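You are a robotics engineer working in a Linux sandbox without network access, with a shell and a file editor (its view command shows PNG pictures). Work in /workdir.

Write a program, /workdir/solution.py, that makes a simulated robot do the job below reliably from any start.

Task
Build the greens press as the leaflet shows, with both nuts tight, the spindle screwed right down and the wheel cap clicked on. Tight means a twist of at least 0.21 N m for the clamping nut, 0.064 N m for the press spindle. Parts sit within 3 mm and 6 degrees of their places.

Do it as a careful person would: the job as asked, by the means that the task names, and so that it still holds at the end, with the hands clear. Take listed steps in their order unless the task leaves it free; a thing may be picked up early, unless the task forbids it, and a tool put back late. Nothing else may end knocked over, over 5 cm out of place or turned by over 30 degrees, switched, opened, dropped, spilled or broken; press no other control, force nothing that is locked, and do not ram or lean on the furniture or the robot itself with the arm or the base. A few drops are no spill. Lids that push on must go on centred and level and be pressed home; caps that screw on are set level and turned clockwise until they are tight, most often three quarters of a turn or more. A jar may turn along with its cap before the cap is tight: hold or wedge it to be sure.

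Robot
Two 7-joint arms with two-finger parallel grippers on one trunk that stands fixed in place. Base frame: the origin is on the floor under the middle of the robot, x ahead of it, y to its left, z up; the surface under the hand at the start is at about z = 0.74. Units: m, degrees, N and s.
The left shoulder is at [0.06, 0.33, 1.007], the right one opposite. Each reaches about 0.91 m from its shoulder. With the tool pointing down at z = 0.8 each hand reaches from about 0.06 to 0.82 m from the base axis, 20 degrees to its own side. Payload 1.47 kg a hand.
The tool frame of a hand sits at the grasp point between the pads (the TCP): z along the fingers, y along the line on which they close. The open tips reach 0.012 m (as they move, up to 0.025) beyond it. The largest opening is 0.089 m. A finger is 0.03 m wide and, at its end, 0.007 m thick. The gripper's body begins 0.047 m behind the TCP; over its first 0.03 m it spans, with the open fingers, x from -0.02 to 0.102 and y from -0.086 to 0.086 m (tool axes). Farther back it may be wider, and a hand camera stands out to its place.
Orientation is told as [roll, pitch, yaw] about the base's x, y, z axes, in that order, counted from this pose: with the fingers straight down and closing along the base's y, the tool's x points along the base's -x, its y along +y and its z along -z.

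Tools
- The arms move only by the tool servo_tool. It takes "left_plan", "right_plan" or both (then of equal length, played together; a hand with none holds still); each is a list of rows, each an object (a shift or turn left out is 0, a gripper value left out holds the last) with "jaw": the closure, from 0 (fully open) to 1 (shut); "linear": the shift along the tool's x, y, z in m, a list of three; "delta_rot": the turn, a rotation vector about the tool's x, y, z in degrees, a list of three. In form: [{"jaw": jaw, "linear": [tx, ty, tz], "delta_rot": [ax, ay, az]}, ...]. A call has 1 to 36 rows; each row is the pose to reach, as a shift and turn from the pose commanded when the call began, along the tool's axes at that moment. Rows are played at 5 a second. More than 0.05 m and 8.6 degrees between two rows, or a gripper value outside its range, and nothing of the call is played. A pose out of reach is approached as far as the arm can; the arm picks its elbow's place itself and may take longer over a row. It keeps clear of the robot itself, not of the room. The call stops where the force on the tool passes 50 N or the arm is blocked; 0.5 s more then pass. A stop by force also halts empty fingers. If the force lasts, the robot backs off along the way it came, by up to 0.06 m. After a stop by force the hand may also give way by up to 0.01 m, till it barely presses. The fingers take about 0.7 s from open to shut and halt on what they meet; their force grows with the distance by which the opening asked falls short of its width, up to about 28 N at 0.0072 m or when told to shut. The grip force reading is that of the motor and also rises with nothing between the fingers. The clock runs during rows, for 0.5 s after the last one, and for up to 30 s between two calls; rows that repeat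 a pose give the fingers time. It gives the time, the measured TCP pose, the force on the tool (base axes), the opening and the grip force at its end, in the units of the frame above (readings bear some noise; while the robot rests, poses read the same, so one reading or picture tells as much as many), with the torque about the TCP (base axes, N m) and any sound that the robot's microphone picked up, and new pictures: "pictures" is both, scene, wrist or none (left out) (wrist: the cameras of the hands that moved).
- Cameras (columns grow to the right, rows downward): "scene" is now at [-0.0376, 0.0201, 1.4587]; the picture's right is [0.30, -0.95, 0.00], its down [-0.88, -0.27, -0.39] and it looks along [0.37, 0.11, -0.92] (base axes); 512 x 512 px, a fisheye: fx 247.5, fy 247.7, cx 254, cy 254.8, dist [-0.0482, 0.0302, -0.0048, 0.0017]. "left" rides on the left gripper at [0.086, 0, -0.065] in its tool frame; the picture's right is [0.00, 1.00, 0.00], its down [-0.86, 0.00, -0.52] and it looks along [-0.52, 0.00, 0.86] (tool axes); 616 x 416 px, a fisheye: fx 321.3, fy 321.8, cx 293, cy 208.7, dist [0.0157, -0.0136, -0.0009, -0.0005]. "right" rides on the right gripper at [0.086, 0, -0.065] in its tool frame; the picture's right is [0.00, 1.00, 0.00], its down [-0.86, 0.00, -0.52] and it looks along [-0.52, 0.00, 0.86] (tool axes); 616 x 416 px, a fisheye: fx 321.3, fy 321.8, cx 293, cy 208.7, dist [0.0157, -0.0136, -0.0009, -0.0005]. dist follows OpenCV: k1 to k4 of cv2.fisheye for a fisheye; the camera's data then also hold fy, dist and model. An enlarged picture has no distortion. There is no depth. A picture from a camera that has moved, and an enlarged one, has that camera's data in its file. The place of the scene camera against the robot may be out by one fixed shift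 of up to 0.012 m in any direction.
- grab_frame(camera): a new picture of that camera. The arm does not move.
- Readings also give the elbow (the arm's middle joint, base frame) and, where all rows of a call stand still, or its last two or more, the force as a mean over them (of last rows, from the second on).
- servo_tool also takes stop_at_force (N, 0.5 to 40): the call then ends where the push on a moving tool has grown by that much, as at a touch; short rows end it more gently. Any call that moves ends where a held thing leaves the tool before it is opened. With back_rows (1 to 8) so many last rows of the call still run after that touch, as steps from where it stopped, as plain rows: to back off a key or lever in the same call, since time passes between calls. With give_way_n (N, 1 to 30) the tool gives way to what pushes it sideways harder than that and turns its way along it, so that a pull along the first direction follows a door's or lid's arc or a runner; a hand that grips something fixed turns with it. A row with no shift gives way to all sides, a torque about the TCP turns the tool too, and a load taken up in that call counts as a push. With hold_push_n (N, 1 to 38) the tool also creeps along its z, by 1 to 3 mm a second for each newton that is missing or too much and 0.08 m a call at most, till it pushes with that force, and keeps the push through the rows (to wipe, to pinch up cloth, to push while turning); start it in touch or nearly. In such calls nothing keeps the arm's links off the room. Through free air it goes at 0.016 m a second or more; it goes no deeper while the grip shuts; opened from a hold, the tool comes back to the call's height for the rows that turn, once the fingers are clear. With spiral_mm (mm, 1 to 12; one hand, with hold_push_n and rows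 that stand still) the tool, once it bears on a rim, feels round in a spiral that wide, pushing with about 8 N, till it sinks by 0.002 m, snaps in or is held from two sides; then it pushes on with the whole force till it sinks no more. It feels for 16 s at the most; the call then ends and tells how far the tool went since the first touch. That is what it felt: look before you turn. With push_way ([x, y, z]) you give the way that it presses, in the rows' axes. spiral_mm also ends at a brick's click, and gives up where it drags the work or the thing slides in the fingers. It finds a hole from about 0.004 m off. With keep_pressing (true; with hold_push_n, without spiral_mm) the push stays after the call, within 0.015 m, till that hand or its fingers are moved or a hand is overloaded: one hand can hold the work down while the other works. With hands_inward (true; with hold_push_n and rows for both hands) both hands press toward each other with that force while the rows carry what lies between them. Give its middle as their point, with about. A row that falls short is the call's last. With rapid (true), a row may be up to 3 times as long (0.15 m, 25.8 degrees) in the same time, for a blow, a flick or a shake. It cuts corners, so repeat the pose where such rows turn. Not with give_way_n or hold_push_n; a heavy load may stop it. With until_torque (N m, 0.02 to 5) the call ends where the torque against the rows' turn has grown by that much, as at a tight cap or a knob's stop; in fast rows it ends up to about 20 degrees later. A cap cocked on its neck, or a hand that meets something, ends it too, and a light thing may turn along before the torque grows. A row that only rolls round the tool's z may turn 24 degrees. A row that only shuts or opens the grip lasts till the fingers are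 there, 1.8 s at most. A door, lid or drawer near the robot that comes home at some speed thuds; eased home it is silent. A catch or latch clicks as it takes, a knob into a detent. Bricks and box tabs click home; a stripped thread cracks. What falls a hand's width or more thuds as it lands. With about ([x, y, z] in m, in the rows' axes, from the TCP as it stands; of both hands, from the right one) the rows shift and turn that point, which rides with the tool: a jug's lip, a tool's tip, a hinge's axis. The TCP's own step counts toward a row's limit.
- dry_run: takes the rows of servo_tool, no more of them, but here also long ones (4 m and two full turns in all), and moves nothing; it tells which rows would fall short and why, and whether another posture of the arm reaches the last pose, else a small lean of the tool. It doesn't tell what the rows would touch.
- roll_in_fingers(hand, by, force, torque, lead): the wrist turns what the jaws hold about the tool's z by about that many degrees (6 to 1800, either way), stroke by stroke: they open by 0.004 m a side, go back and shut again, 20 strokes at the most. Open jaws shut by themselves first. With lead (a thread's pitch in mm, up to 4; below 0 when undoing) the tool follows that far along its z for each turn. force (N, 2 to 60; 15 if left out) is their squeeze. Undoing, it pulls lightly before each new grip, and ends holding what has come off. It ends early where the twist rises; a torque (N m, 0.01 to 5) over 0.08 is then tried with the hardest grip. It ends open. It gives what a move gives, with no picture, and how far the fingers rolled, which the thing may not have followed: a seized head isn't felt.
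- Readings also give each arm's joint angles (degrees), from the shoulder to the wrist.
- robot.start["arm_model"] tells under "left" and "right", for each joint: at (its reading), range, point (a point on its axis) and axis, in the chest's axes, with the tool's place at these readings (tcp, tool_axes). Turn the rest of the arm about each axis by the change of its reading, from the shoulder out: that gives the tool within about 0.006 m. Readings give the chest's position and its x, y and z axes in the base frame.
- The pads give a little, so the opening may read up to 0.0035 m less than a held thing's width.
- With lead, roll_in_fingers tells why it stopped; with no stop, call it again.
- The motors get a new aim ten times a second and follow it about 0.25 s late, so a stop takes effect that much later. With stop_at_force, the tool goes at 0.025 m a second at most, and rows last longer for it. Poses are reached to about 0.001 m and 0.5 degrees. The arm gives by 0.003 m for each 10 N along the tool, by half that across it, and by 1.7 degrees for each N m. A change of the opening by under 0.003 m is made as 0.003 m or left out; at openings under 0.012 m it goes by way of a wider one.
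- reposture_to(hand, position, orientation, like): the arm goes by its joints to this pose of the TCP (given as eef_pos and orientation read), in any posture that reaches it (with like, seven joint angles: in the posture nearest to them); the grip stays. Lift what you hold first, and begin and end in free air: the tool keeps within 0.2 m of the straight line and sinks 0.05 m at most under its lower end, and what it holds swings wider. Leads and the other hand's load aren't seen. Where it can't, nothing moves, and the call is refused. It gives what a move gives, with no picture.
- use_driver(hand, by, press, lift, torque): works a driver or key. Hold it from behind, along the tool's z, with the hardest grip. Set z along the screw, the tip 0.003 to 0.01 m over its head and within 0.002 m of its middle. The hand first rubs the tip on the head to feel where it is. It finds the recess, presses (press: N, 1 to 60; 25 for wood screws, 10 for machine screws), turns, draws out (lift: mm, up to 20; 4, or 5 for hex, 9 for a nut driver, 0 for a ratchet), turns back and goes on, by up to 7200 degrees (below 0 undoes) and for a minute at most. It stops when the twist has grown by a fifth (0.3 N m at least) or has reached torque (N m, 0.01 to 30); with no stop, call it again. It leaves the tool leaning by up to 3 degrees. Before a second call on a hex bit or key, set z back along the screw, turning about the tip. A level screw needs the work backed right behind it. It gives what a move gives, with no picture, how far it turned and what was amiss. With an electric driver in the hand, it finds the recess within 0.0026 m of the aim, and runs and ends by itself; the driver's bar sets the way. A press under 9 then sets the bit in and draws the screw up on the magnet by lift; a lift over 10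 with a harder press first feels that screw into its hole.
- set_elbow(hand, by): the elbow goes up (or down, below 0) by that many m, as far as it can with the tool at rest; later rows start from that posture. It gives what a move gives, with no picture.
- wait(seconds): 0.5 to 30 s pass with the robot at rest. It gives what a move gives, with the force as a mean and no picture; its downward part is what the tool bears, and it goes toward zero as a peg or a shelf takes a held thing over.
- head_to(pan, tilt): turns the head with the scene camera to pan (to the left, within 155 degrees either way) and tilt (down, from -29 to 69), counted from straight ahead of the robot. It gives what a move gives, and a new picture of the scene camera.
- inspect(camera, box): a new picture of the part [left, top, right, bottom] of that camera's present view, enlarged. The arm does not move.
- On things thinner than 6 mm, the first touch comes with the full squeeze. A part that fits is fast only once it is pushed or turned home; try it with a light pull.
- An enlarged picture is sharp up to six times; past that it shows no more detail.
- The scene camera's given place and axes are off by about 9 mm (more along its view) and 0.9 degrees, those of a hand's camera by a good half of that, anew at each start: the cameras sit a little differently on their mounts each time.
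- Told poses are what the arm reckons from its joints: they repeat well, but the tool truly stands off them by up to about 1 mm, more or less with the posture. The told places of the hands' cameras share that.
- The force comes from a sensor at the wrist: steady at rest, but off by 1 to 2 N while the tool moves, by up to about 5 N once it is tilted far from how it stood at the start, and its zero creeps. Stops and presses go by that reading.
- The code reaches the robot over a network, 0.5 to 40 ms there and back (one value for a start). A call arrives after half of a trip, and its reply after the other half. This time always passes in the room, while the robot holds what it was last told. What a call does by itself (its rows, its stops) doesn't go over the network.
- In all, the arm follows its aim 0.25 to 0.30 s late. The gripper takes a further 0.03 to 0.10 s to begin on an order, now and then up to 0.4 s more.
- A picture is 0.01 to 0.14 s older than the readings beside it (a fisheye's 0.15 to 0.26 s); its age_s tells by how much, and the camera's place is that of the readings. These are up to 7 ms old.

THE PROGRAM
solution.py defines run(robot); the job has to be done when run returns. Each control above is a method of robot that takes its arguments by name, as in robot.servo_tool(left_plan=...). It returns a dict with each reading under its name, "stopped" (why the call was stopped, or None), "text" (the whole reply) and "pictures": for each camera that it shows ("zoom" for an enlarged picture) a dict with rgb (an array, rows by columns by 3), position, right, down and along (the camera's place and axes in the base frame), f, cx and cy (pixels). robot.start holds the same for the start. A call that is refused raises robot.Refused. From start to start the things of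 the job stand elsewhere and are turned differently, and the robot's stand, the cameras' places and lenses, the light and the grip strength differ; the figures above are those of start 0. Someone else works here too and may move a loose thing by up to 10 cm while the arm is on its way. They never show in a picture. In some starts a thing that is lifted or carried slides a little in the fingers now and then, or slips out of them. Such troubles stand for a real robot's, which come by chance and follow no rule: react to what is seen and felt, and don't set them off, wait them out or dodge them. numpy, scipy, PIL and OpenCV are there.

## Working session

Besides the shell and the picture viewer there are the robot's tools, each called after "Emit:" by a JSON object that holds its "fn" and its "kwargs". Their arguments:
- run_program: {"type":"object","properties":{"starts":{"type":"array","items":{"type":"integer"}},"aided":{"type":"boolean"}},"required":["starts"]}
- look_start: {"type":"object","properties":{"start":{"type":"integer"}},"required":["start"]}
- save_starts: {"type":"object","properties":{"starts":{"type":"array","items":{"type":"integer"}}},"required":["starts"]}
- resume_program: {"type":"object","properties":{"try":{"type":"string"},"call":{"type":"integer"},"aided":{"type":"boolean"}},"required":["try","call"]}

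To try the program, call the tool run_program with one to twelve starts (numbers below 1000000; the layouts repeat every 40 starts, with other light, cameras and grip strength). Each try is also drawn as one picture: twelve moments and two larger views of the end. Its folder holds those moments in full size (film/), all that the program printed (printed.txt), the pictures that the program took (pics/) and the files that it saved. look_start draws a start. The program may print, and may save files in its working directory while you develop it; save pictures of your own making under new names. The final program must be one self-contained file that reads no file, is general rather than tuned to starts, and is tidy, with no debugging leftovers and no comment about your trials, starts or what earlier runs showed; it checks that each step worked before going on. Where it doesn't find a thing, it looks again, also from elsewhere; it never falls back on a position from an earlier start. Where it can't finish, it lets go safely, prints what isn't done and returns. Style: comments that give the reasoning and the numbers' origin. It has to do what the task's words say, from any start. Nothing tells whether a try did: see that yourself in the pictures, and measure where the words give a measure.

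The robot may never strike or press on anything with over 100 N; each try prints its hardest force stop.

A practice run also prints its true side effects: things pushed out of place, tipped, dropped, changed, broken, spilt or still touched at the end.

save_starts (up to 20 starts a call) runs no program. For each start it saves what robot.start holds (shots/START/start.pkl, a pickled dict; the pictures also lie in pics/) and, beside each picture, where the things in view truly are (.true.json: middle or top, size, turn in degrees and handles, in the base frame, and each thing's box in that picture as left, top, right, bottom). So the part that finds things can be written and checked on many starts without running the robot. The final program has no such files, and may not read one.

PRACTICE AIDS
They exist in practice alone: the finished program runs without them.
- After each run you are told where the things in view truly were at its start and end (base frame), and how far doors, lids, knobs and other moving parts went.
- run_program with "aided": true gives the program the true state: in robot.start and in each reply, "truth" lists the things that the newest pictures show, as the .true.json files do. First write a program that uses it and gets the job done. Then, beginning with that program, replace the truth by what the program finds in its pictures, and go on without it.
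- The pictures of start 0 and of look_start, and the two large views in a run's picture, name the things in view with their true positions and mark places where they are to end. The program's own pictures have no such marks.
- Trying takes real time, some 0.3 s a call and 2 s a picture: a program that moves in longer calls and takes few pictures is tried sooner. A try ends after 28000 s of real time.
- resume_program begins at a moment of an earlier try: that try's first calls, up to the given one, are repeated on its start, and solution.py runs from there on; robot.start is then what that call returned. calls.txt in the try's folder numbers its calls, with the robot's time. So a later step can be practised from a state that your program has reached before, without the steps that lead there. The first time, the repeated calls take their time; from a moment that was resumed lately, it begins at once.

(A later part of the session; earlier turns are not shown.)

```bash
cd /workdir; cat src/p2_shapes.py; cat dev/h_job.py; cat dev/h_base.py; cat dev/mk.sh dev/ed.py
```

```text
# --------------------------------------------------------------------------
# Shapes. The same models serve to find a part in a picture and to keep the
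# hand clear of it.
# --------------------------------------------------------------------------

class Solid:
    """A section swept along z. All sizes are given in mm.

    The section is a point (which gives round things), a box with the half
    sides `box`, or a six-lobed star. `profile` lists (z, growth): the section
    grows outward by that much at that height, which also makes chamfers.
    A solid that isn't `drawn` is only an obstacle; it may `slant` along x."""

    def __init__(self, profile, box=None, lobes=0.0, at=(0, 0), hole=False, drawn=True, slant=0.0):
        self.z, self.grow = np.array(profile, float).T * MM
        self.box = None if box is None else np.array(box) * MM
        self.lobes, self.at = lobes * MM, np.array(at) * MM
        self.hole, self.drawn, self.slant = hole, drawn, slant

    def distance(self, points):
        """Roughly the distance of points from the surface; negative inside."""
        z = points[..., 2]
        x, y = points[..., 0] - self.at[0] - self.slant * z, points[..., 1] - self.at[1]
        if self.box is not None:
            side = np.maximum(np.abs(x) - self.box[0], np.abs(y) - self.box[1])
        else:
            side = np.hypot(x, y)
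            if self.lobes:
                side = side - self.lobes * np.cos(6 * np.arctan2(y, x))
        side = side - np.interp(z, self.z, self.grow)
        # A hole is open at each end that lies in an outer face.
        if not (self.hole and self.z[0] < MM):
            side = np.maximum(side, self.z[0] - z)
        return side if self.hole else np.maximum(side, z - self.z[-1])

    def scatter(self):
        """Random points in and about the solid, one in 8 cubic mm."""
        half = self.grow.max() + (np.full(2, self.lobes) if self.box is None else self.box)
        low, high = np.r_[self.at - half, self.z[0]], np.r_[self.at + half, self.z[-1]]
        return np.random.default_rng(0).uniform(low, high, (int(np.prod(high - low) / 8e-9), 3))

    def curves(self, eye, spacing):
        """Its edges and its outline as seen from `eye`, as lines of points."""
        def line(a, b):
            return np.linspace(a, b, max(3, int(np.linalg.norm(np.subtract(b, a)) / spacing)))

        centre = np.r_[self.at, 0.0]
        signs = np.array([(1, 1), (-1, 1), (-1, -1), (1, -1), (1, 1)])
        rings = list(zip(self.z, self.grow))
        for z, grow in rings:
            if self.box is not None:
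                corners = np.c_[signs * (self.box + grow), np.full(5, z)] + centre
                yield from (line(a, b) for a, b in zip(corners, corners[1:]))
            elif grow > 0:
                angle = np.linspace(0, 2 * np.pi, max(16, int(2 * np.pi * grow / spacing)))
                r = grow + self.lobes * np.cos(6 * angle)
                yield np.c_[r * np.cos(angle), r * np.sin(angle), np.full(len(r), z)] + centre
        to_eye = (eye - centre)[:2]
        for (z0, r0), (z1, r1) in zip(rings, rings[1:]):
            if z1 - z0 < 3 * MM or self.lobes or self.hole:
                continue
            if self.box is not None:
                for sign in signs[:4]:
                    yield line(np.r_[sign * (self.box + r0), z0],
                               np.r_[sign * (self.box + r1), z1]) + centre
            elif np.linalg.norm(to_eye) > max(r0, r1):
                opening = np.degrees(np.arccos(r0 / np.linalg.norm(to_eye)))
                for sign in (-1, 1):
                    way = heading(bearing(to_eye) + sign * opening)
                    yield line(way * r0 + (0, 0, z0), way * r1 + (0, 0, z1)) + centre


class Shape:
    """A thing made of solids, with its origin in the middle of its underside.

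    period: the turn about z after which it is the same again; 0 if it is round.
    rests: the poses, counted from the table top, in which it is laid out.
    pinches: the places where it may be gripped.
    falls, rescues: further poses in which it may land if it is dropped, and grips for those."""

    def __init__(self, name, colour, period, solids, rests=(np.eye(4),), pinches=(), falls=(), rescues=()):
        self.name, self.colour, self.period, self.solids = name, colour, period, solids
        self.rests, self.pinches, self.falls, self.rescues = rests, pinches, falls, rescues
        full = [s for s in solids if not s.hole]
        self.height = max(s.z[-1] for s in full)
        self.radius = max(np.linalg.norm(np.abs(s.at) + s.box + s.grow.max()) if s.box is not None
                          else np.linalg.norm(s.at) + s.grow.max() + s.lobes for s in full)
        # Points inside it: they stand for its bulk, and a picture shows its colour there.
        cloud = np.vstack([s.scatter() for s in full if s.drawn])
        self.body = np.random.default_rng(0).permutation(cloud[self.distance(cloud) < 0])[:300]
        self.flip = shift(z=self.height) @ turn("X", 180)
        self.reversible = self.distance(carry(self.flip, self.body)).max() < 0.6 * MM
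        # The points on which it may rest.
        self.rims = np.vstack([(0, 0, 0), (0, 0, self.height),
                               *(curve for s in full for curve in s.curves(np.zeros(3), 5 * MM))])

    def yaws(self, pose, step):
        """Turns about the vertical that move its ends by `step`, until it looks the same again."""
        level = abs(pose[2, 2]) > 0.99
        size = self.radius if level else max(self.radius, self.height / 2)
        return np.arange(0, max(1, self.period) if level else 360, np.clip(np.degrees(step / size), 3, 20))

    def distance(self, points):
        result = np.inf
        for solid in self.solids:       # a hole cuts the solids listed before it
            own = solid.distance(points)
            result = np.maximum(result, -own) if solid.hole else np.minimum(result, own)
        return result

    def hides(self, points, eye):
        """Which points (in the shape's frame) the shape hides from the eye."""
        rays = eye - points
        length = np.linalg.norm(rays, axis=1, keepdims=True)
        rays = rays / length
        # Only the stretch of each ray within the shape's bounding ball is walked.
        middle, ball = (0, 0, self.height / 2), np.hypot(self.radius, self.height / 2)
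        nearest = np.sum((middle - points) * rays, axis=1, keepdims=True)
        half = np.sqrt(np.maximum(0, ball ** 2 + nearest ** 2 - np.sum(
            (middle - points) ** 2, axis=1, keepdims=True)))
        first, last = np.clip(nearest - half, 0, length), np.clip(nearest + half, 0, length)
        hidden = (last > first)[:, 0]
        if hidden.any():
            steps = (first + (last - first) * np.linspace(0.06, 1, 50) ** 2)[hidden]
            walked = points[hidden, None] + rays[hidden, None] * steps[..., None]
            hidden[hidden] = (self.distance(walked) < -0.08 * MM).any(axis=1)
        return hidden

    def edges(self, eye, spacing):
        """Points on the edges that the eye sees, and the edges' directions."""
        curves = [c for s in self.solids if s.drawn for c in s.curves(eye, spacing)]
        points = np.vstack([(c[1:] + c[:-1]) / 2 for c in curves])
        ways = np.vstack([np.diff(c, axis=0) for c in curves])
        keep = (np.abs(self.distance(points)) < 0.3 * MM) & ~self.hides(points, eye)
        return points[keep], ways[keep] / np.linalg.norm(ways[keep], axis=1, keepdims=True)


def barrel(radius, z0, z1, chamfer=0.0, **more):
    """A cylinder whose upper edge is chamfered."""
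    top = [(z1 - chamfer, radius), (z1, radius - chamfer)] if chamfer else [(z1, radius)]
    return Solid([(z0, radius)] + top, **more)


def brick(length, width, z0, z1, **more):
    return Solid([(z0, 0), (z1, 0)], box=(length / 2, width / 2), **more)


def bore(radius, z0, z1, chamfer=0.0, **more):
    """A round hole. It overshoots a little so that it leaves no skin."""
    return barrel(radius, z0 - 0.1, z1 + 0.1, -chamfer, hole=True, **more)


def slot(side, z0, z1):
    return brick(side, side, z0 - 0.1, z1 + 0.1, hole=True)


class Pinch:
    """A grip across `width` on the line through (x, y), closing along y. All in mm.

    The tips stay above the height `low`, and the part lies `bite` deep between the
    pads. This is told in the frame `base`, in which the hand comes from above.
    The grip can be repeated every `every` degrees round the part's axis. A part
    that is gripped haphazardly may be wider by `play`."""

    def __init__(self, width, low, bite, x=0, y=0, every=15, base=np.eye(4), play=0):
        self.width, self.low, self.bite, self.at = width * MM, low * MM, bite * MM, (x * MM, y * MM)
        self.spins, self.base, self.play = range(0, 360, every), base, play * MM


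def lying(height, tip=90.0, middle=0.0):
    """A part tipped over by `tip` degrees; the point `middle` mm up its axis is `height` mm high."""
    return shift(z=height * MM) @ turn("Y", tip) @ shift(z=-middle * MM)


def by_rim(thickness, middle, radius):
    """Grips on the edge of a disc that stands on it; `middle` mm up the axis is half its thickness."""
    return [Pinch(thickness, radius - 10, 8, base=shift(z=middle * MM) @ turn("XZ", 90, way))
            for way in (0, 180)]


def squat(width, height, waist, every=15, spin=0, reversible=False, falls=()):
    """How a small part may land, on its side or its head, and the grips for that."""
    side, head = lying(width / 2, 90, waist) @ turn("Z", spin), lying(height, 180)
    rescues = [Pinch(across, low, width / 2 - low, every=every, base=inverse(side) @ turn("Z", way))
               for way, across in ((0, width), (90, height), (180, width), (270, height))
               for low in (1.5, width / 2 - 6)]
    if reversible:
        return {"falls": [side], "rescues": rescues}
    rescues.append(Pinch(width, 1.5, 5, every=every, base=head))
    return {"falls": [side, head, *falls], "rescues": rescues}


# The sizes (mm) were measured in enlarged pictures of the parts.
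ROD_X = 105
STAND = Shape("press stand", "metal", 180, [
    brick(260, 170, 0, 10),
    *[Solid([(10, 5), (160, 5), (161, 4), (180, 4), (181, 3)], at=(x, 0)) for x in (-ROD_X, ROD_X)],
    *[Solid([(10, 5), (12, 5), (20, 0.5)], at=(x, y))
      for x in (-57.8, 57.8) for y in (-57.8, 57.8)]])
# A flat pad bridges a curved wall, so these 3 mm walls grip like 4.6 mm ones.
# The fingertips stay well off the dish's floor; touching it, they would drag the dish as they open.
DISH = Shape("drip dish", "white", 0, [barrel(75, 0, 28), bore(72, 4, 28)],
             pinches=[Pinch(4.6, 10, 9, y=y) for y in (-72.7, 72.7)])
CUP = Shape("strainer cup", "metal", 0, [barrel(68, 0, 60), bore(65, 4, 60)],
            pinches=[Pinch(4.8, 30, 12, y=y) for y in (-65.6, 65.6)])
TRIVET = Shape("cross trivet", "black", 90, [brick(137.6, 11.5, 0, 11.8), brick(11.5, 137.6, 0, 11.8)],
               pinches=[Pinch(12, 4, 4, x=x, every=90) for x in (-26, 26)])
PLATE = Shape("press plate", "white", 0, [barrel(62, 0, 6.3), barrel(12, 6.3, 74.6)],
              pinches=[Pinch(24, 46, 12)], falls=[lying(50, 126, 6.3)], rescues=by_rim(6.3, 3.15, 62))
SLEEVE = Shape("long sleeve", "black", 0, [barrel(11, 0, 110, 0.6), bore(5.4, 0, 110, 0.9)],
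               rests=[shift(z=8 * MM)], falls=[lying(11, 90, 55)],
               pinches=[Pinch(22, 76, 12), Pinch(22, 62, 6), Pinch(22, 62, 3)])
BEAM = Shape("cross beam", "green", 180, [
    brick(250, 39.9, 0.3, 11.9), slot(25.2, 0.3, 11.9),
    *[bore(5.85, 0.3, 11.9, at=(x, 0)) for x in (-ROD_X, ROD_X)]],
             pinches=[Pinch(40, low, bite, x=x, every=180)
                      for low, bite in ((1.5, 5), (5.5, 2)) for x in (0, -50, 50)])
SPACER = Shape("short spacer", "white", 0, [barrel(11, 0, 16), bore(6, 0, 16)],
               pinches=[Pinch(22, 2, 7)], **squat(22, 16, 8, reversible=True))
BUSH = Shape("square bush", "brass", 90, [brick(24, 24, 0, 10), brick(36, 36, 10, 26), bore(7, 0, 26)],
             pinches=[Pinch(36, 12, 7, every=90)], **squat(36, 26, 18, every=90, falls=[lying(10, 56)]))
WASHER = Shape("thick washer", "brass", 0, [barrel(13, 0, 8.2, 0.5), bore(4.7, 0, 8.2, 0.5)],
               pinches=[Pinch(26, 1.5, 3)], **squat(26, 8.2, 4.1, reversible=True))
NUT = Shape("clamping nut", "red", 60,
            [barrel(9, 0, 5), barrel(15.6, 5, 17, 0.8, lobes=1.25), bore(4.3, 0, 17)],
            pinches=[Pinch(29.6, 3, 7, every=60)], **squat(31.5, 17, 11, spin=30))
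# How the spindle's square is turned matters only once the wheel has to go on it.
SHAFT = [barrel(6.9, 0, 52), barrel(15.5, 52, 67, 0.8), barrel(4, 85, 94, 1)]
SPINDLE = Shape("press spindle", "metal", 0, SHAFT + [barrel(7, 67, 85, drawn=False)],
                rests=[lying(15.7, 80, 52), np.eye(4)],
                pinches=[Pinch(31.5, 54, 9), Pinch(31.5, 44, 11), Pinch(31.5, 44, 6),
                         Pinch(15, 9.5, 4, base=shift(z=59.5 * MM) @ turn("X", 90))])
SQUARED_SPINDLE = Shape("press spindle", "metal", 90, SHAFT + [brick(11.8, 11.8, 67, 85)])
WHEEL = Shape("hand wheel", "red", 90,
              [barrel(50, 0.9, 10.6), bore(39, 0, 10.6), brick(80, 7.8, 2, 8.9), brick(7.8, 80, 2, 8.9),
               barrel(15, 0.9, 18), slot(13.1, 0, 18)],
              pinches=[Pinch(24, 11, 3, every=90)],     # in line with the spokes the hub grips as 24 mm
              falls=[lying(18, 180), lying(50, 90, 6)],
              rescues=[Pinch(14, 2, 10, y=y, every=90, base=lying(18, 180) @ turn("Z", 45))
                       for y in (-43, 43)] + by_rim(9.7, 5.75, 50))
CAP = Shape("wheel cap", "black", 0, [Solid([(0, 12), (12.4, 12), (15, 0)])],
            pinches=[Pinch(24, 2.5, 4.5)], **squat(24, 15, 7))
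BLOCK = Shape("spindle block", "wood", 90, [brick(56, 56, 0, 40), bore(7.9, 4, 40)])
# The part of the rack that one sleeve stands on.
PEG = Shape("rack peg", "wood", 0, [barrel(32, 0, 8), barrel(4, 8, 48)])
# An A3 page that leans back by 30 degrees, away from the robot. Of its base only the front is seen.
LEAFLET = Shape("leaflet", "metal", 180,
                [brick(40, 420, 0, 3), brick(192, 418, 0, 3, at=(77, 0), drawn=False),
                 brick(60, 418, 3, 260, at=(11, 0), drawn=False, slant=0.577)],
                rests=[turn("Z", -90)])


class Thing:
    def __init__(self, shape, pose):
        self.shape, self.pose = shape, pose

    def middle(self):
        return carry(self.pose, (0, 0, self.shape.height / 2))

    def points(self):
        return carry(self.pose, self.shape.body)

    def foot(self):
        """The point under its middle, at the height of its underside."""
        return np.r_[self.middle()[:2], carry(self.pose, self.shape.rims)[:, 2].min()]

    def hides(self, points, eye):
        back = inverse(self.pose)
        return self.shape.hides(carry(back, points), carry(back, eye))

    def likely_turns(self, most):
        """The turns about the vertical that are worth trying in a search."""
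        upright_and_round = self.shape.period == 0 and abs(self.pose[2, 2]) > 0.99
< truncated lines 273-288 >
..., 2] - TABLE] + [thing.distance(points) for thing in things]
        return (np.min(gaps, axis=0) < 0).mean()

    def has_room(self, things):
        """Whether it can be there beside these things, if a pose may be 3 mm out."""
        near = [thing for thing in things if self.gap([thing]) < 6 * MM]
        offsets = product((0, -3, 3), (0, -3, 3), (0, 1, 4, -2))
        return any(self.sunk(near, offset) < 0.015 for offset in offsets)


def clearance(balls, things):
    """The smallest gap between balls (x, y, z, radius) and the table or these things."""
    gap = (balls[:, 2] - balls[:, 3]).min() - TABLE
    for thing in things:
        bound = np.hypot(thing.shape.radius, thing.shape.height / 2)
        near = balls[np.linalg.norm(balls[:, :3] - thing.middle(), axis=1) - balls[:, 3] < bound + gap]
        if len(near):
            gap = min(gap, (thing.distance(near[:, :3]) - near[:, 3]).min())
    return gap


def hand_balls(opening):
    """Balls (x, y, z, radius) that fill the hand, in the tool's frame; sizes from pictures of it.

    The fingers are true to size. The rest is some 5 mm stouter than it is."""
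    face, tip = opening / 2 / MM, tip_length(opening) / MM
    finger = ([(x, face + 3.5, tip - 3.5, 3.5) for x in (-11.5, -5.7, 0, 5.7, 11.5)]
              + [(x, face + 6.5, tip - z, 6.5) for x in (-8.5, 0, 8.5) for z in (13, 22, 31, 40)]
              + [(x, face + y, tip - z, 9) for x in (-9, 9)
                 for y, z in ((9, 50), (18, 52), (28, 58), (37, 66), (32, 78))]
              + [(0, 32, -72, 25), (0, 24, -100, 35), (0, 14, -140, 45)])
    rest = [(0, 0, -72, 25), (0, 0, -185, 48), (0, 0, -240, 58), (0, 50, -160, 28), (-42, 0, -85, 22),
            (-42, 0, -108, 22), (94, 0, -78, 29), (65, 0, -100, 22), (40, 0, -120, 22)]
    return np.vstack([finger, np.multiply(finger, (1, -1, 1, 1)), rest]) * MM


def tip_length(opening):
    """How far the fingertips reach beyond the TCP; they swing on 55 mm links."""
    return float(np.sqrt(0.055 ** 2 - (opening / 2 - 0.009) ** 2) - 0.0305)


def carry_balls(pose, balls):
    return np.c_[carry(pose, balls[:, :3]), balls[:, 3]]



RESUME=None      # (folder, tag)
STOP_AFTER=None
_run=run
T0=time.time()
def save_press(w,tag):
    save_state(w,tag,[w.things.index(t) for t in w.fitted])
    if w.survey is not None: pickle.dump([packv(v) for v in w.survey.views],open('survey%d.pkl'%w.rounds,'wb')) if not os.path.exists('survey%d.pkl'%w.rounds) else None
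_fit_part=Press.fit_part
def fit_part(self,step):
    i=STEPS.index(step); print('=== step',i,step.shape.name,'t%.0f'%(time.time()-T0),'call',self.robot.n)
    _fit_part(self,step); save_press(self,'%d'%i); STEP_T[0]=time.time()
    if STOP_AFTER==i: raise KeyboardInterrupt
Press.fit_part=fit_part
_take_stock=Press.take_stock
def take_stock(self):
    if RESUME: return
    _take_stock(self); save_press(self,'s')
    if STOP_AFTER=='s': raise KeyboardInterrupt
Press.take_stock=take_stock
_pick_out=Workplace.pick_out
def pick_out(self,shape,hints,least):
    if not os.path.exists('survey%d.pkl'%self.rounds): pickle.dump([packv(v) for v in self.survey.views],open('survey%d.pkl'%self.rounds,'wb'))
    n=len(self.things); _pick_out(self,shape,hints,least)
    t=self.things[n] if len(self.things)>n else None
    print('  found',shape.name,(t.pose[:3,3].round(3),round(lean(t.pose)),round(bearing(t.pose[:3,2] if lean(t.pose)>5 else t.pose[:3,0]))) if t else None,' '.join('%.2f'%s for s in DET[0][:3]))
Workplace.pick_out=pick_out
DET=[[]]; _detect=Survey.detect
def detect(self,*a):
    r=_detect(self,*a); DET[0]=[s for s,_ in r]; return r
Survey.detect=detect
def pp(p): return '(%.3f %.3f z%.0f lean%.0f b%.0f)'%(p[0,3],p[1,3],(p[2,3]-TABLE)*1e3,lean(p),bearing(p[:3,2] if 5<lean(p)<175 else p[:3,0]))
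def pm(t): m=t.middle(); return '(%.3f %.3f z%.0f lean%.0f b%.0f)'%(m[0],m[1],(m[2]-TABLE)*1e3,lean(t.pose),bearing(t.pose[:3,2] if 5<lean(t.pose)<175 else t.pose[:3,0]))
def tru(w,shape,near):
    t=w.robot.truth or []; t=t.get('things',[]) if isinstance(t,dict) else t
    t=[x for x in t if x['name']==shape.name]
    if not t: return ''
    x=min(t,key=lambda x:np.linalg.norm(np.array(x['centre'])-near))
    return 'TRUE (%.3f %.3f z%.0f tilt%s yaw%s)'%(x['centre'][0],x['centre'][1],(x['centre'][2]-TABLE)*1e3,x['tilt'],x['yaw'])
_sight=Workplace.sight
def sight(self,g):
    print(' pick',g.thing.shape.name,g.arm.side,pm(g.thing),g.arm.angles(g.pose).round(),'w%.0f'%(g.pinch.width*1e3),'roomy' if g.roomy else 'tight','t%.0f'%(time.time()-T0),'call',self.robot.n)
    r=_sight(self,g)
    if not r: print('   not as expected',pm(g.thing))
    return r
Workplace.sight=sight
_sd=Workplace.set_down
def set_down(self,arm,spot,opening,tumble=False):
    print(' set down',pp(spot),arm.angles(spot@inverse(arm.grip)).round(),'TUMBLE' if tumble else ''); return _sd(self,arm,spot,opening,tumble)
Workplace.set_down=set_down
_bc=Workplace.bring_closer
def bring_closer(self,part,seat,arm):
    if lean(part.pose)>1 and part.shape is not SPINDLE: save_press(self,'c%d'%self.robot.n)
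    return _bc(self,part,seat,arm)
Workplace.bring_closer=bring_closer
EXAMS=[]; _identify=identify; WP=[None]
def identify(views,shape,foot,hue,others):
    t=time.time(); r,sup=_identify(views,shape,foot,hue,others)
    for v in views: draw(v,[(shape,r)],'ident %s %.2f'%(shape.name,sup))
    tr=tru(WP[0],shape,foot)
    pickle.dump((shape.name,foot,hue,r,tr,[packv(v) for v in views],[(t.shape.name,t.pose) for t in others]),open('exam%03d.pkl'%PICS[0],'wb'))
    print('  o%d IDENT %s at %s -> %.2f'%(PICS[0],shape.name.split()[1],foot.round(3),sup),pm(Thing(shape,r)),tr,'%.0fs'%(time.time()-t)); return r,sup
_ex=Workplace.examine
def examine(self,part,least):
    WP[0]=self; r=_ex(self,part,least)
    if not r: print('   examine: no')
    return r
Workplace.examine=examine
_wd=Workplace.detect
def wdetect(self,shape,hints):
    t=time.time(); r=_wd(self,shape,hints)
    if shape in self.strays:
        save_press(self,'h%d'%self.rounds)
        print('  HUNT',shape.name,'%.0fs'%(time.time()-t),'round',self.rounds,' '.join('%.2f%s'%(s,pm(x)) for s,x in r[:5]))
    return r
Workplace.detect=wdetect
DROP=0.0; DROP_ONLY=None; DROPS=[0]; MAXDROPS=99
RNG=np.random.default_rng()
_play=Arm.play
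def play(self,poses,opening=None,**k):
    if (self.load is not None and sys._getframe(1).f_code.co_name=='travel' and len(poses)>2 and DROPS[0]<MAXDROPS and RNG.random()<DROP
            and (DROP_ONLY is None or self.load.shape.name in DROP_ONLY) and sys._getframe(4).f_code.co_name not in ('put_aside',) and self.load.shape.name not in DROPPED[-2:]):
        n=int(RNG.integers(1,min(13,len(poses)))); name=self.load.shape.name; DROPPED.append(name); DROPS[0]+=1
        rows=[as_step(inverse(self.pose)@p) for p in poses[:n+2]]
        rows=[{'linear':s[:3].tolist(),'delta_rot':s[3:].tolist()} for s in rows]; rows[n-1]['jaw']=float(np.clip(1-(self.width+.012)/OPEN,0,1))
        self.read(self.robot.servo_tool(**{self.side+'_plan':rows}))
        print('DROP',name,'row',n,pm(Thing(self.load.shape,self.pose@self.grip)))
        self.robot.wait(seconds=1); _play(self,[self.pose],0); return 'test drop'
    return _play(self,poses,opening,**k)
DROPPED=[]
Arm.play=play
_ls=Press.locate_stand
def locate_stand(self):
    _ls(self); p=self.fitted[0].pose; print('  stand',p[:2,3],'%.2f'%bearing(p[:3,0]))
Press.locate_stand=locate_stand
_ft=Press.feel_top
def feel_top(self,part,seat,force=0):
    r=_ft(self,part,seat,force); print('  top',part.shape.name,'%.1f (seat %.1f)'%(r*1e3,(seat[2,3]-TABLE)*1e3)); return r
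Press.feel_top=feel_top
_bring=Press.bring
def bring(self,step,goal):
    p=_bring(self,step,goal); print('  off',mm(p.pose,goal)); return p
Press.bring=bring
_fit=fit
def fit(views,shape,guess,*a):
    r=_fit(views,shape,guess,*a)
    if shape is SQUARED_SPINDLE and len(views)==2:
        for v in views: draw(v,[(shape,r[0])],'square')
        print('  o%d square z%.1f yaw %.1f %.2f'%(PICS[0],(r[0][2,3]-TABLE)*1e3,bearing(r[0][:3,0]),r[1]))
    return r
_T=Trouble.__init__
def _tr(self,*a): _T(self,*a); say('TROUBLE',*a)
Trouble.__init__=_tr
def run(robot):
    global Press,STEPS
    robot=Spy(robot); box=[]
    try:
        if RESUME:
            w,ex=load_state(Press,robot,*RESUME); w.fitted=[w.things[i] for i in ex]
            if len(ex)>16: w.fitted[16].shape=SQUARED_SPINDLE
            n=max(0,len(ex)-1)
            w.insist(w.take_stock)
            while w.to_do(): w.insist(w.advance)
            w.insist(w.hands_off)
        else: _run(robot)
    except KeyboardInterrupt: pass
    except Exception: say(traceback.format_exc())
    say('calls',robot.n,'t%.0f'%(time.time()-T0),'jmax',robot.jmax.round()); pickle.dump(LOOKS,open('looks.pkl','wb'))

# ---------------- dev harness
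import pickle,time,os,traceback,sys
np.set_printoptions(precision=4,suppress=True,linewidth=200)
_print=print
def print(*a,**k):
    with open('log.txt','a') as f: _print(*a,file=f)
def say(*a): _print(*a); print(*a)
STEP_T=[time.time()]; STEP_LIMIT=1e9
class Spy:
    def __init__(s,r,verbose=0): s.r=r; s.start=r.start; s.Refused=r.Refused; s.n=0; s.verbose=verbose; s.jmax=np.zeros(7); s.truth=None
    def __getattr__(s,name):
        f=getattr(s.r,name)
        def g(**k):
            if time.time()-STEP_T[0]>STEP_LIMIT: say('STEP TIMEOUT'); raise KeyboardInterrupt
            rep=f(**k); s.n+=1
            if rep.get('truth'): s.truth=rep['truth']
            for side in ('left','right'):
                if side+'_joint angles' in rep: s.jmax=np.maximum(s.jmax,np.abs(rep[side+'_joint angles']))
            if name not in ('grab_frame','inspect','wait','set_elbow') and (s.verbose or rep.get('stopped') or 'reach' in rep['text'] or 'hold_push_n' in k or name!='servo_tool'):
                side=k.get('hand') or ('left' if 'left_plan' in k else 'right')
                extra=[l for l in rep['text'].split('\n') if not l.startswith(('left_','right_','t:','chest','head pan','left joints allow','right joints allow'))]
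                print('   #%d %s %s'%(s.n,name[:5],side[0]),{a:b for a,b in k.items() if 'plan' not in a and a not in('push_way','hand')},'z%.1f'%((rep.get(side+'_eef_pos',[0,0,TABLE])[2]-TABLE)*1e3),'F',rep.get(side+'_contact_force'),'w',rep.get(side+'_width'),' | '.join(extra).replace('the commanded pose now lies on the row\'s line, as far along as the tool got','').replace('the force on the tool changed by as much as was asked','FORCE').replace('hand out of reach, approached as far as the arm can','SHORT')[:330],rep.get(side+'_joint angles') if 'reach' in rep['text'] else '')
            return rep
        return g
PICS=[0]
def draw(view,items,name):
    im=view.rgb.copy()
    for shape,pose in items:
        p,w=view.edges(shape,pose)
        if not len(p): continue
        px,n=view.outline(inverse(view.pose)@pose,p,w); off,cl=view.nearest_edges(px,n,3)
        for q,o,c in zip(px,off,cl): cv2.circle(im,(int(q[0]*16),int(q[1]*16)),16,(0,255,0) if c>.2 and abs(o)<1.5 else (255,0,255),-1,cv2.LINE_AA,4)
    PICS[0]+=1; cv2.putText(im,'%d %s'%(PICS[0],name),(4,18),0,.6,(255,255,0),2)
    cv2.imwrite('o%03d.jpg'%PICS[0],im[...,::-1])
def packv(v): return {k:x for k,x in v.__dict__.items() if k not in('tone','colours','hidden_by','open')}
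def unpackv(d):
    v=View.__new__(View); v.__dict__.update(d); v.tone=cv2.GaussianBlur(np.log(v.rgb.astype(np.float32)+30),(0,0),.8); v.hidden_by=[]
    v.correct(inverse(v.told)@v.pose); return v
SHAPES={v.name:v for v in list(globals().values()) if isinstance(v,Shape) and v is not SQUARED_SPINDLE}
LOOKS=[]; CALL=None
def mm(a,b):
    d=np.r_[(a[:3,3]-b[:3,3])*1e3,Rotation.from_matrix(a[:3,:3]@b[:3,:3].T).as_rotvec(degrees=True)]
    return '[%.1f %.1f %.1f|%.1f %.1f %.1f]'%tuple(d)
_measure=Workplace.measure
def measure(self,views,thing,*a,**k):
    pose,sup=_measure(self,views,thing,*a,**k); who=sys._getframe(1).f_code.co_name
    for view in views:
        draw(view,[(thing.shape,pose)],who+' %.2f'%sup)
        LOOKS.append((PICS[0],who,packv(view),thing.shape.name,thing.pose,pose,sup,[(t.shape.name,t.pose) for t in view.hidden_by]))
    print('  o%d %s %s %s %.2f'%(PICS[0],who,thing.shape.name.split()[-1],mm(pose,thing.pose),sup))
    return pose,sup
Workplace.measure=measure
_feel=Workplace.feel_load
def feel(self,arm,view):
    g=arm.pose@arm.grip; r=_feel(self,arm,view)
    if r: print('    SLID',mm(arm.pose@arm.grip,g),'%.2f w%.1f'%(arm.grip_support,arm.width*1e3)); draw(view,[(arm.load.shape,arm.load.pose)],'slid')
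    return r
Workplace.feel_load=feel
_cal=calibrate
def calibrate(views,thing,span):
    r=_cal(views,thing,span); print('  cal',thing.shape.name,as_step(r[0]),mm(r[1],thing.pose),r[2]); return r
def save_state(w,tag,extra=None):
    d=dict(n=w.robot.n,things=[(t.shape.name,t.pose,t in w.loose) for t in w.things],fix=[a.fix for a in w.arms],aim=[a.table_hue for a in w.arms],strays=[s.name for s in w.strays],rounds=w.rounds,extra=extra,
           load=[(w.things.index(a.load),a.grip,a.held_width,a.grip_support) if a.load is not None else None for a in w.arms],mount=[a.mount for a in w.arms],lens=[packv(a.lens) for a in w.arms])
    pickle.dump(d,open('state_%s.pkl'%tag,'wb')); print('STATE',tag,'call',w.robot.n)
    if w.survey is not None and not os.path.exists('survey.pkl'): pickle.dump([packv(v) for v in w.survey.views],open('survey.pkl','wb'))
def load_state(cls,robot,folder,tag):
    d=pickle.load(open('/workdir/runs/%s/state_%s.pkl'%(folder,tag),'rb'))
    st=dict(robot.start); st['pictures']=pickle.load(open('/workdir/shots/0/start.pkl','rb'))['pictures']
    if 'left_eef_pos' not in st: st.update({k:v for k,v in robot.wait(seconds=.5).items() if k!='pictures'}); d['n']+=1
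    robot.start=st; w=cls(robot); robot.n=CALL or d["n"]
    w.things=[Thing(SHAPES[n],p) for n,p,_ in d['things']]; w.loose=[t for t,(_,_,l) in zip(w.things,d['things']) if l]
    for a,f,aim,l,m,le in zip(w.arms,d['fix'],d['aim'],d['load'],d['mount'],d['lens']):
        a.fix,a.mount,a.lens,a.table_hue=f,m,unpackv(le),aim
        if l: a.load,a.grip,a.held_width,a.grip_support=w.things[l[0]],*l[1:]
    w.survey=Survey([unpackv(v) for v in pickle.load(open('/workdir/runs/%s/survey.pkl'%folder,'rb'))])
    w.strays={SHAPES[n] for n in d.get('strays',())}; w.rounds=d.get('rounds',0)
    for a in w.arms:
        if a.table_hue is None: a.table_hue=np.median([v.table_hue() for v in w.survey.views],axis=0)
    return w,d['extra']
#!/bin/bash
# builds solution.py from the parts, plus an optional harness
cd /workdir; cat src/p*.py "$@" > solution.py; python3 -m py_compile solution.py
def _p(f): return f if '/' in f else '/workdir/src/%s.py'%f
def sub(f,a,b,n=1):
    f=_p(f); s=open(f).read(); assert s.count(a)>=1,(f,a); open(f,'w').write(s.replace(a,b) if n==0 else s.replace(a,b,n))
def between(f,a,b,new):
    f=_p(f); s=open(f).read(); i=s.index(a); j=s.index(b,i); open(f,'w').write(s[:i]+new+s[j:])
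```

```bash
cd /workdir; cp -r src src_bak9; cat dev/pv.py; cat src/p1_geom.py | sed -n 1,95p; sed -n 895,935p runs/052_start352/calls.txt | cut -c1-170
```

```text
import sys,glob,cv2,numpy as np,os
run,lo,hi=sys.argv[1],int(sys.argv[2]),int(sys.argv[3]); H=380; ims=[]
for f in sorted(glob.glob(f'/workdir/runs/{run}/pics/*.png'),key=lambda f:int(os.path.basename(f).split("_")[0])):
    if lo<=int(os.path.basename(f).split("_")[0])<=hi:
        i=cv2.imread(f); i=cv2.resize(i,None,fx=H/max(i.shape[:2]),fy=H/max(i.shape[:2]),interpolation=cv2.INTER_AREA); i=np.pad(i,((0,H-i.shape[0]),(0,H-i.shape[1]),(0,0)))
        cv2.putText(i,os.path.basename(f)[:-4],(4,18),0,.6,(0,255,255),2); ims.append(i)
ims=ims[:16]
while len(ims)%4: ims.append(ims[0]*0)
cv2.imwrite('/tmp/v.png',np.vstack([np.hstack(ims[i:i+4]) for i in range(0,len(ims),4)]))
"""Builds the greens press.

Each part has a measured model. The hand cameras are calibrated on the parts themselves; the parts
are then found by their colours and placed by fitting the models' edges to the pictures. The left
hand fits them in the leaflet's order, and the right hand brings those that it can't reach. Every
step is checked by sight, touch or sound. After a mishap the table is looked over again, a part that
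has fallen is stood up, and the step is tried anew.
"""
import math
from itertools import product

import cv2
import numpy as np
from scipy.ndimage import maximum_filter1d, minimum_filter1d
from scipy.optimize import least_squares
from scipy.spatial.transform import Rotation

MM = 0.001
TABLE = 0.74        # height of the table top, from the robot's description


# --------------------------------------------------------------------------
# Poses are 4 x 4 matrices in the base frame; angles are in degrees.
# --------------------------------------------------------------------------

def frame(position=(0, 0, 0), axes=np.eye(3)):
    pose = np.eye(4)
    pose[:3, :3], pose[:3, 3] = axes, position
    return pose


def turn(order, *angles):
    """Turns about the moving axes named in `order`, as a pose."""
    pose = np.eye(4)
    for axis, angle in zip(order, angles):
        i, j = {"X": (1, 2), "Y": (2, 0), "Z": (0, 1)}[axis]
        step, cos, sin = np.eye(4), math.cos(math.radians(angle)), math.sin(math.radians(angle))
        step[i, i], step[i, j], step[j, i], step[j, j] = cos, -sin, sin, cos
        pose = pose @ step
    return pose


def shift(x=0.0, y=0.0, z=0.0):
    return frame((x, y, z))


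def standing(x, y, z=TABLE, yaw=0.0):
    return shift(x, y, z) @ turn("Z", yaw)


def small(step):
    """The pose made of a shift (step[:3]) and a rotation vector (step[3:])."""
    return frame(step[:3], Rotation.from_rotvec(step[3:], degrees=True).as_matrix())


def as_step(pose):
    return np.r_[pose[:3, 3], Rotation.from_matrix(pose[:3, :3]).as_rotvec(degrees=True)]


def inverse(pose):
    return frame(-pose[:3, :3].T @ pose[:3, 3], pose[:3, :3].T)


def carry(pose, points):
    return np.asarray(points, float) @ pose[:3, :3].T + pose[:3, 3]


def bearing(vector):
    return math.degrees(math.atan2(vector[1], vector[0]))


def heading(angle):
    return np.array([math.cos(math.radians(angle)), math.sin(math.radians(angle)), 0.0])


def wrap(angle, period=360.0):
    return (angle + period / 2) % period - period / 2


def lean(pose):
    """How far the z axis of a pose is from upright."""
    return float(np.degrees(np.arccos(np.clip(pose[2, 2], -1, 1))))


def apart(a, b):
    """Distance between two poses, seen from above."""
    return float(np.linalg.norm(a[:2, 3] - b[:2, 3]))


895 1585.0 s servo_tool
896 1585.9 s servo_tool
897 1587.4 s servo_tool
898 1588.5 s servo_tool
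899 1589.5 s wait
900 1589.5 s inspect
901 1593.9 s servo_tool
902 1594.9 s set_elbow
903 1595.9 s wait
904 1595.9 s inspect
905 1597.2 s servo_tool
906 1599.9 s servo_tool
907 1600.8 s servo_tool
908 1601.8 s wait
909 1601.8 s inspect
910 1603.6 s servo_tool
911 1608.8 s servo_tool
912 1609.8 s wait
913 1609.8 s inspect
914 1611.2 s servo_tool
915 1615.0 s servo_tool
916 1615.7 s servo_tool
917 1616.6 s servo_tool
918 1617.6 s servo_tool
919 1618.5 s servo_tool
920 1622.6 s servo_tool
921 1626.7 s servo_tool
922 1627.7 s wait
923 1627.7 s grab_frame
924 1630.7 s servo_tool
925 1631.6 s servo_tool
926 1632.6 s wait
927 1632.6 s grab_frame
928 1636.5 s servo_tool
929 1637.8 s set_elbow
930 1640.7 s servo_tool
931 1641.7 s wait
932 1641.7 s grab_frame
933 1644.6 s servo_tool
934 1645.6 s servo_tool
935 1646.6 s wait
```

```bash
cd /workdir; ls runs/052_start352/pics | tail -n +1 | awk -F_ '$1>=885 && $1<=930' | tr '\n' ' '; python3 dev/pv.py 052_start352 899 914; cat runs/052_start352/printed.txt
```

```text
886_zoom.json 886_zoom.png 891_zoom.json 891_zoom.png 895_zoom.json 895_zoom.png 902_zoom.json 902_zoom.png 905_zoom.json 905_zoom.png 908_zoom.json 908_zoom.png 912_zoom.json 912_zoom.png 917_zoom.json 917_zoom.png 921_zoom.json 921_zoom.png 928_zoom.json 928_zoom.png Mishap: the press plate sticks 22 mm above its seat.
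Mishap: the left hand didn't arrive: None.
Mishap: the drip dish has been shifted.
Mishap: the fingers didn't get hold of the drip dish.
Mishap: the cross trivet is gone from its place.
Mishap: the cross trivet has been shifted.
Mishap: the cross trivet has been shifted.
Mishap: the long sleeve left the fingers.
Mishap: no hand can take the long sleeve to its place.
Mishap: no hand can take the long sleeve to its place.
Mishap: no hand can take the long sleeve to its place.
Mishap: no hand can take the long sleeve to its place.
Mishap: no hand can take the long sleeve to its place.
Mishap: no hand can take the long sleeve to its place.
Mishap: no hand can take the long sleeve to its place.
Mishap: no hand can take the long sleeve to its place.
Mishap: the long sleeve is nowhere to be seen.
Not done: long sleeve, cross beam, short spacer, short spacer, square bush, cross beam, thick washer, thick washer, clamping nut, clamping nut, press spindle, hand wheel, wheel cap.
```

View /tmp/v.png

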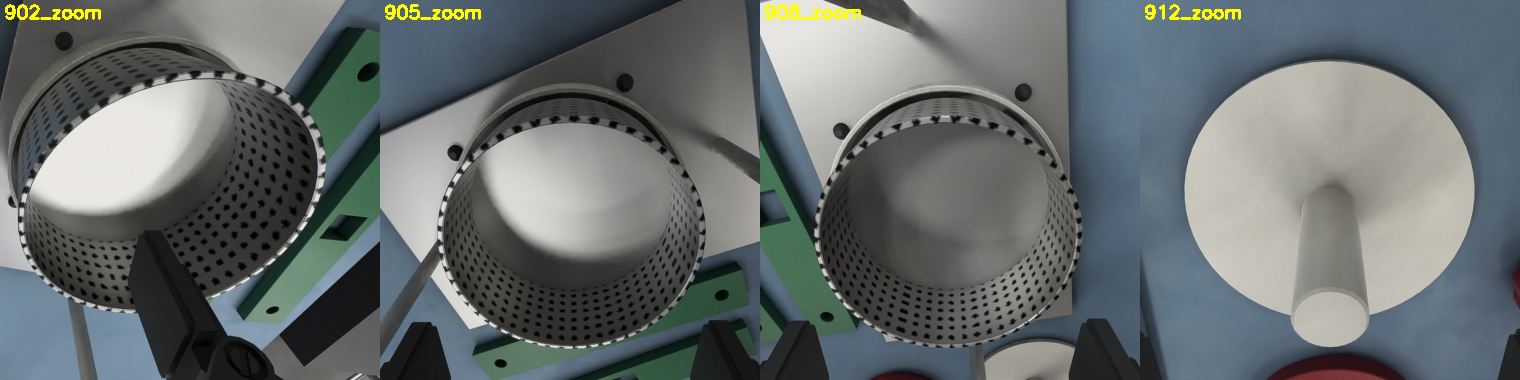

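```bash
cd /workdir; ls runs/052_start352/pics | grep png | sort -n | awk -F_ '$1>=928 && $1<=1060' | tr '\n' ' '; python3 dev/pv.py 052_start352 917 1010
```

```text
928_zoom.png 931_zoom.png 934_zoom.png 938_zoom.png 943_zoom.png 947_zoom.png 955_zoom.png 959_zoom.png 965_zoom.png 969_zoom.png 979_right.png 983_right.png 988_left.png 992_left.png 995_left.png 998_left.png 1002_zoom.png 1005_zoom.png 1014_right.png 1017_right.png 1022_left.png 1025_left.png 1028_left.png 1031_left.png 1035_zoom.png 1038_zoom.png 1047_right.png 1050_right.png 1054_left.png 1057_left.png 1060_left.png 
```

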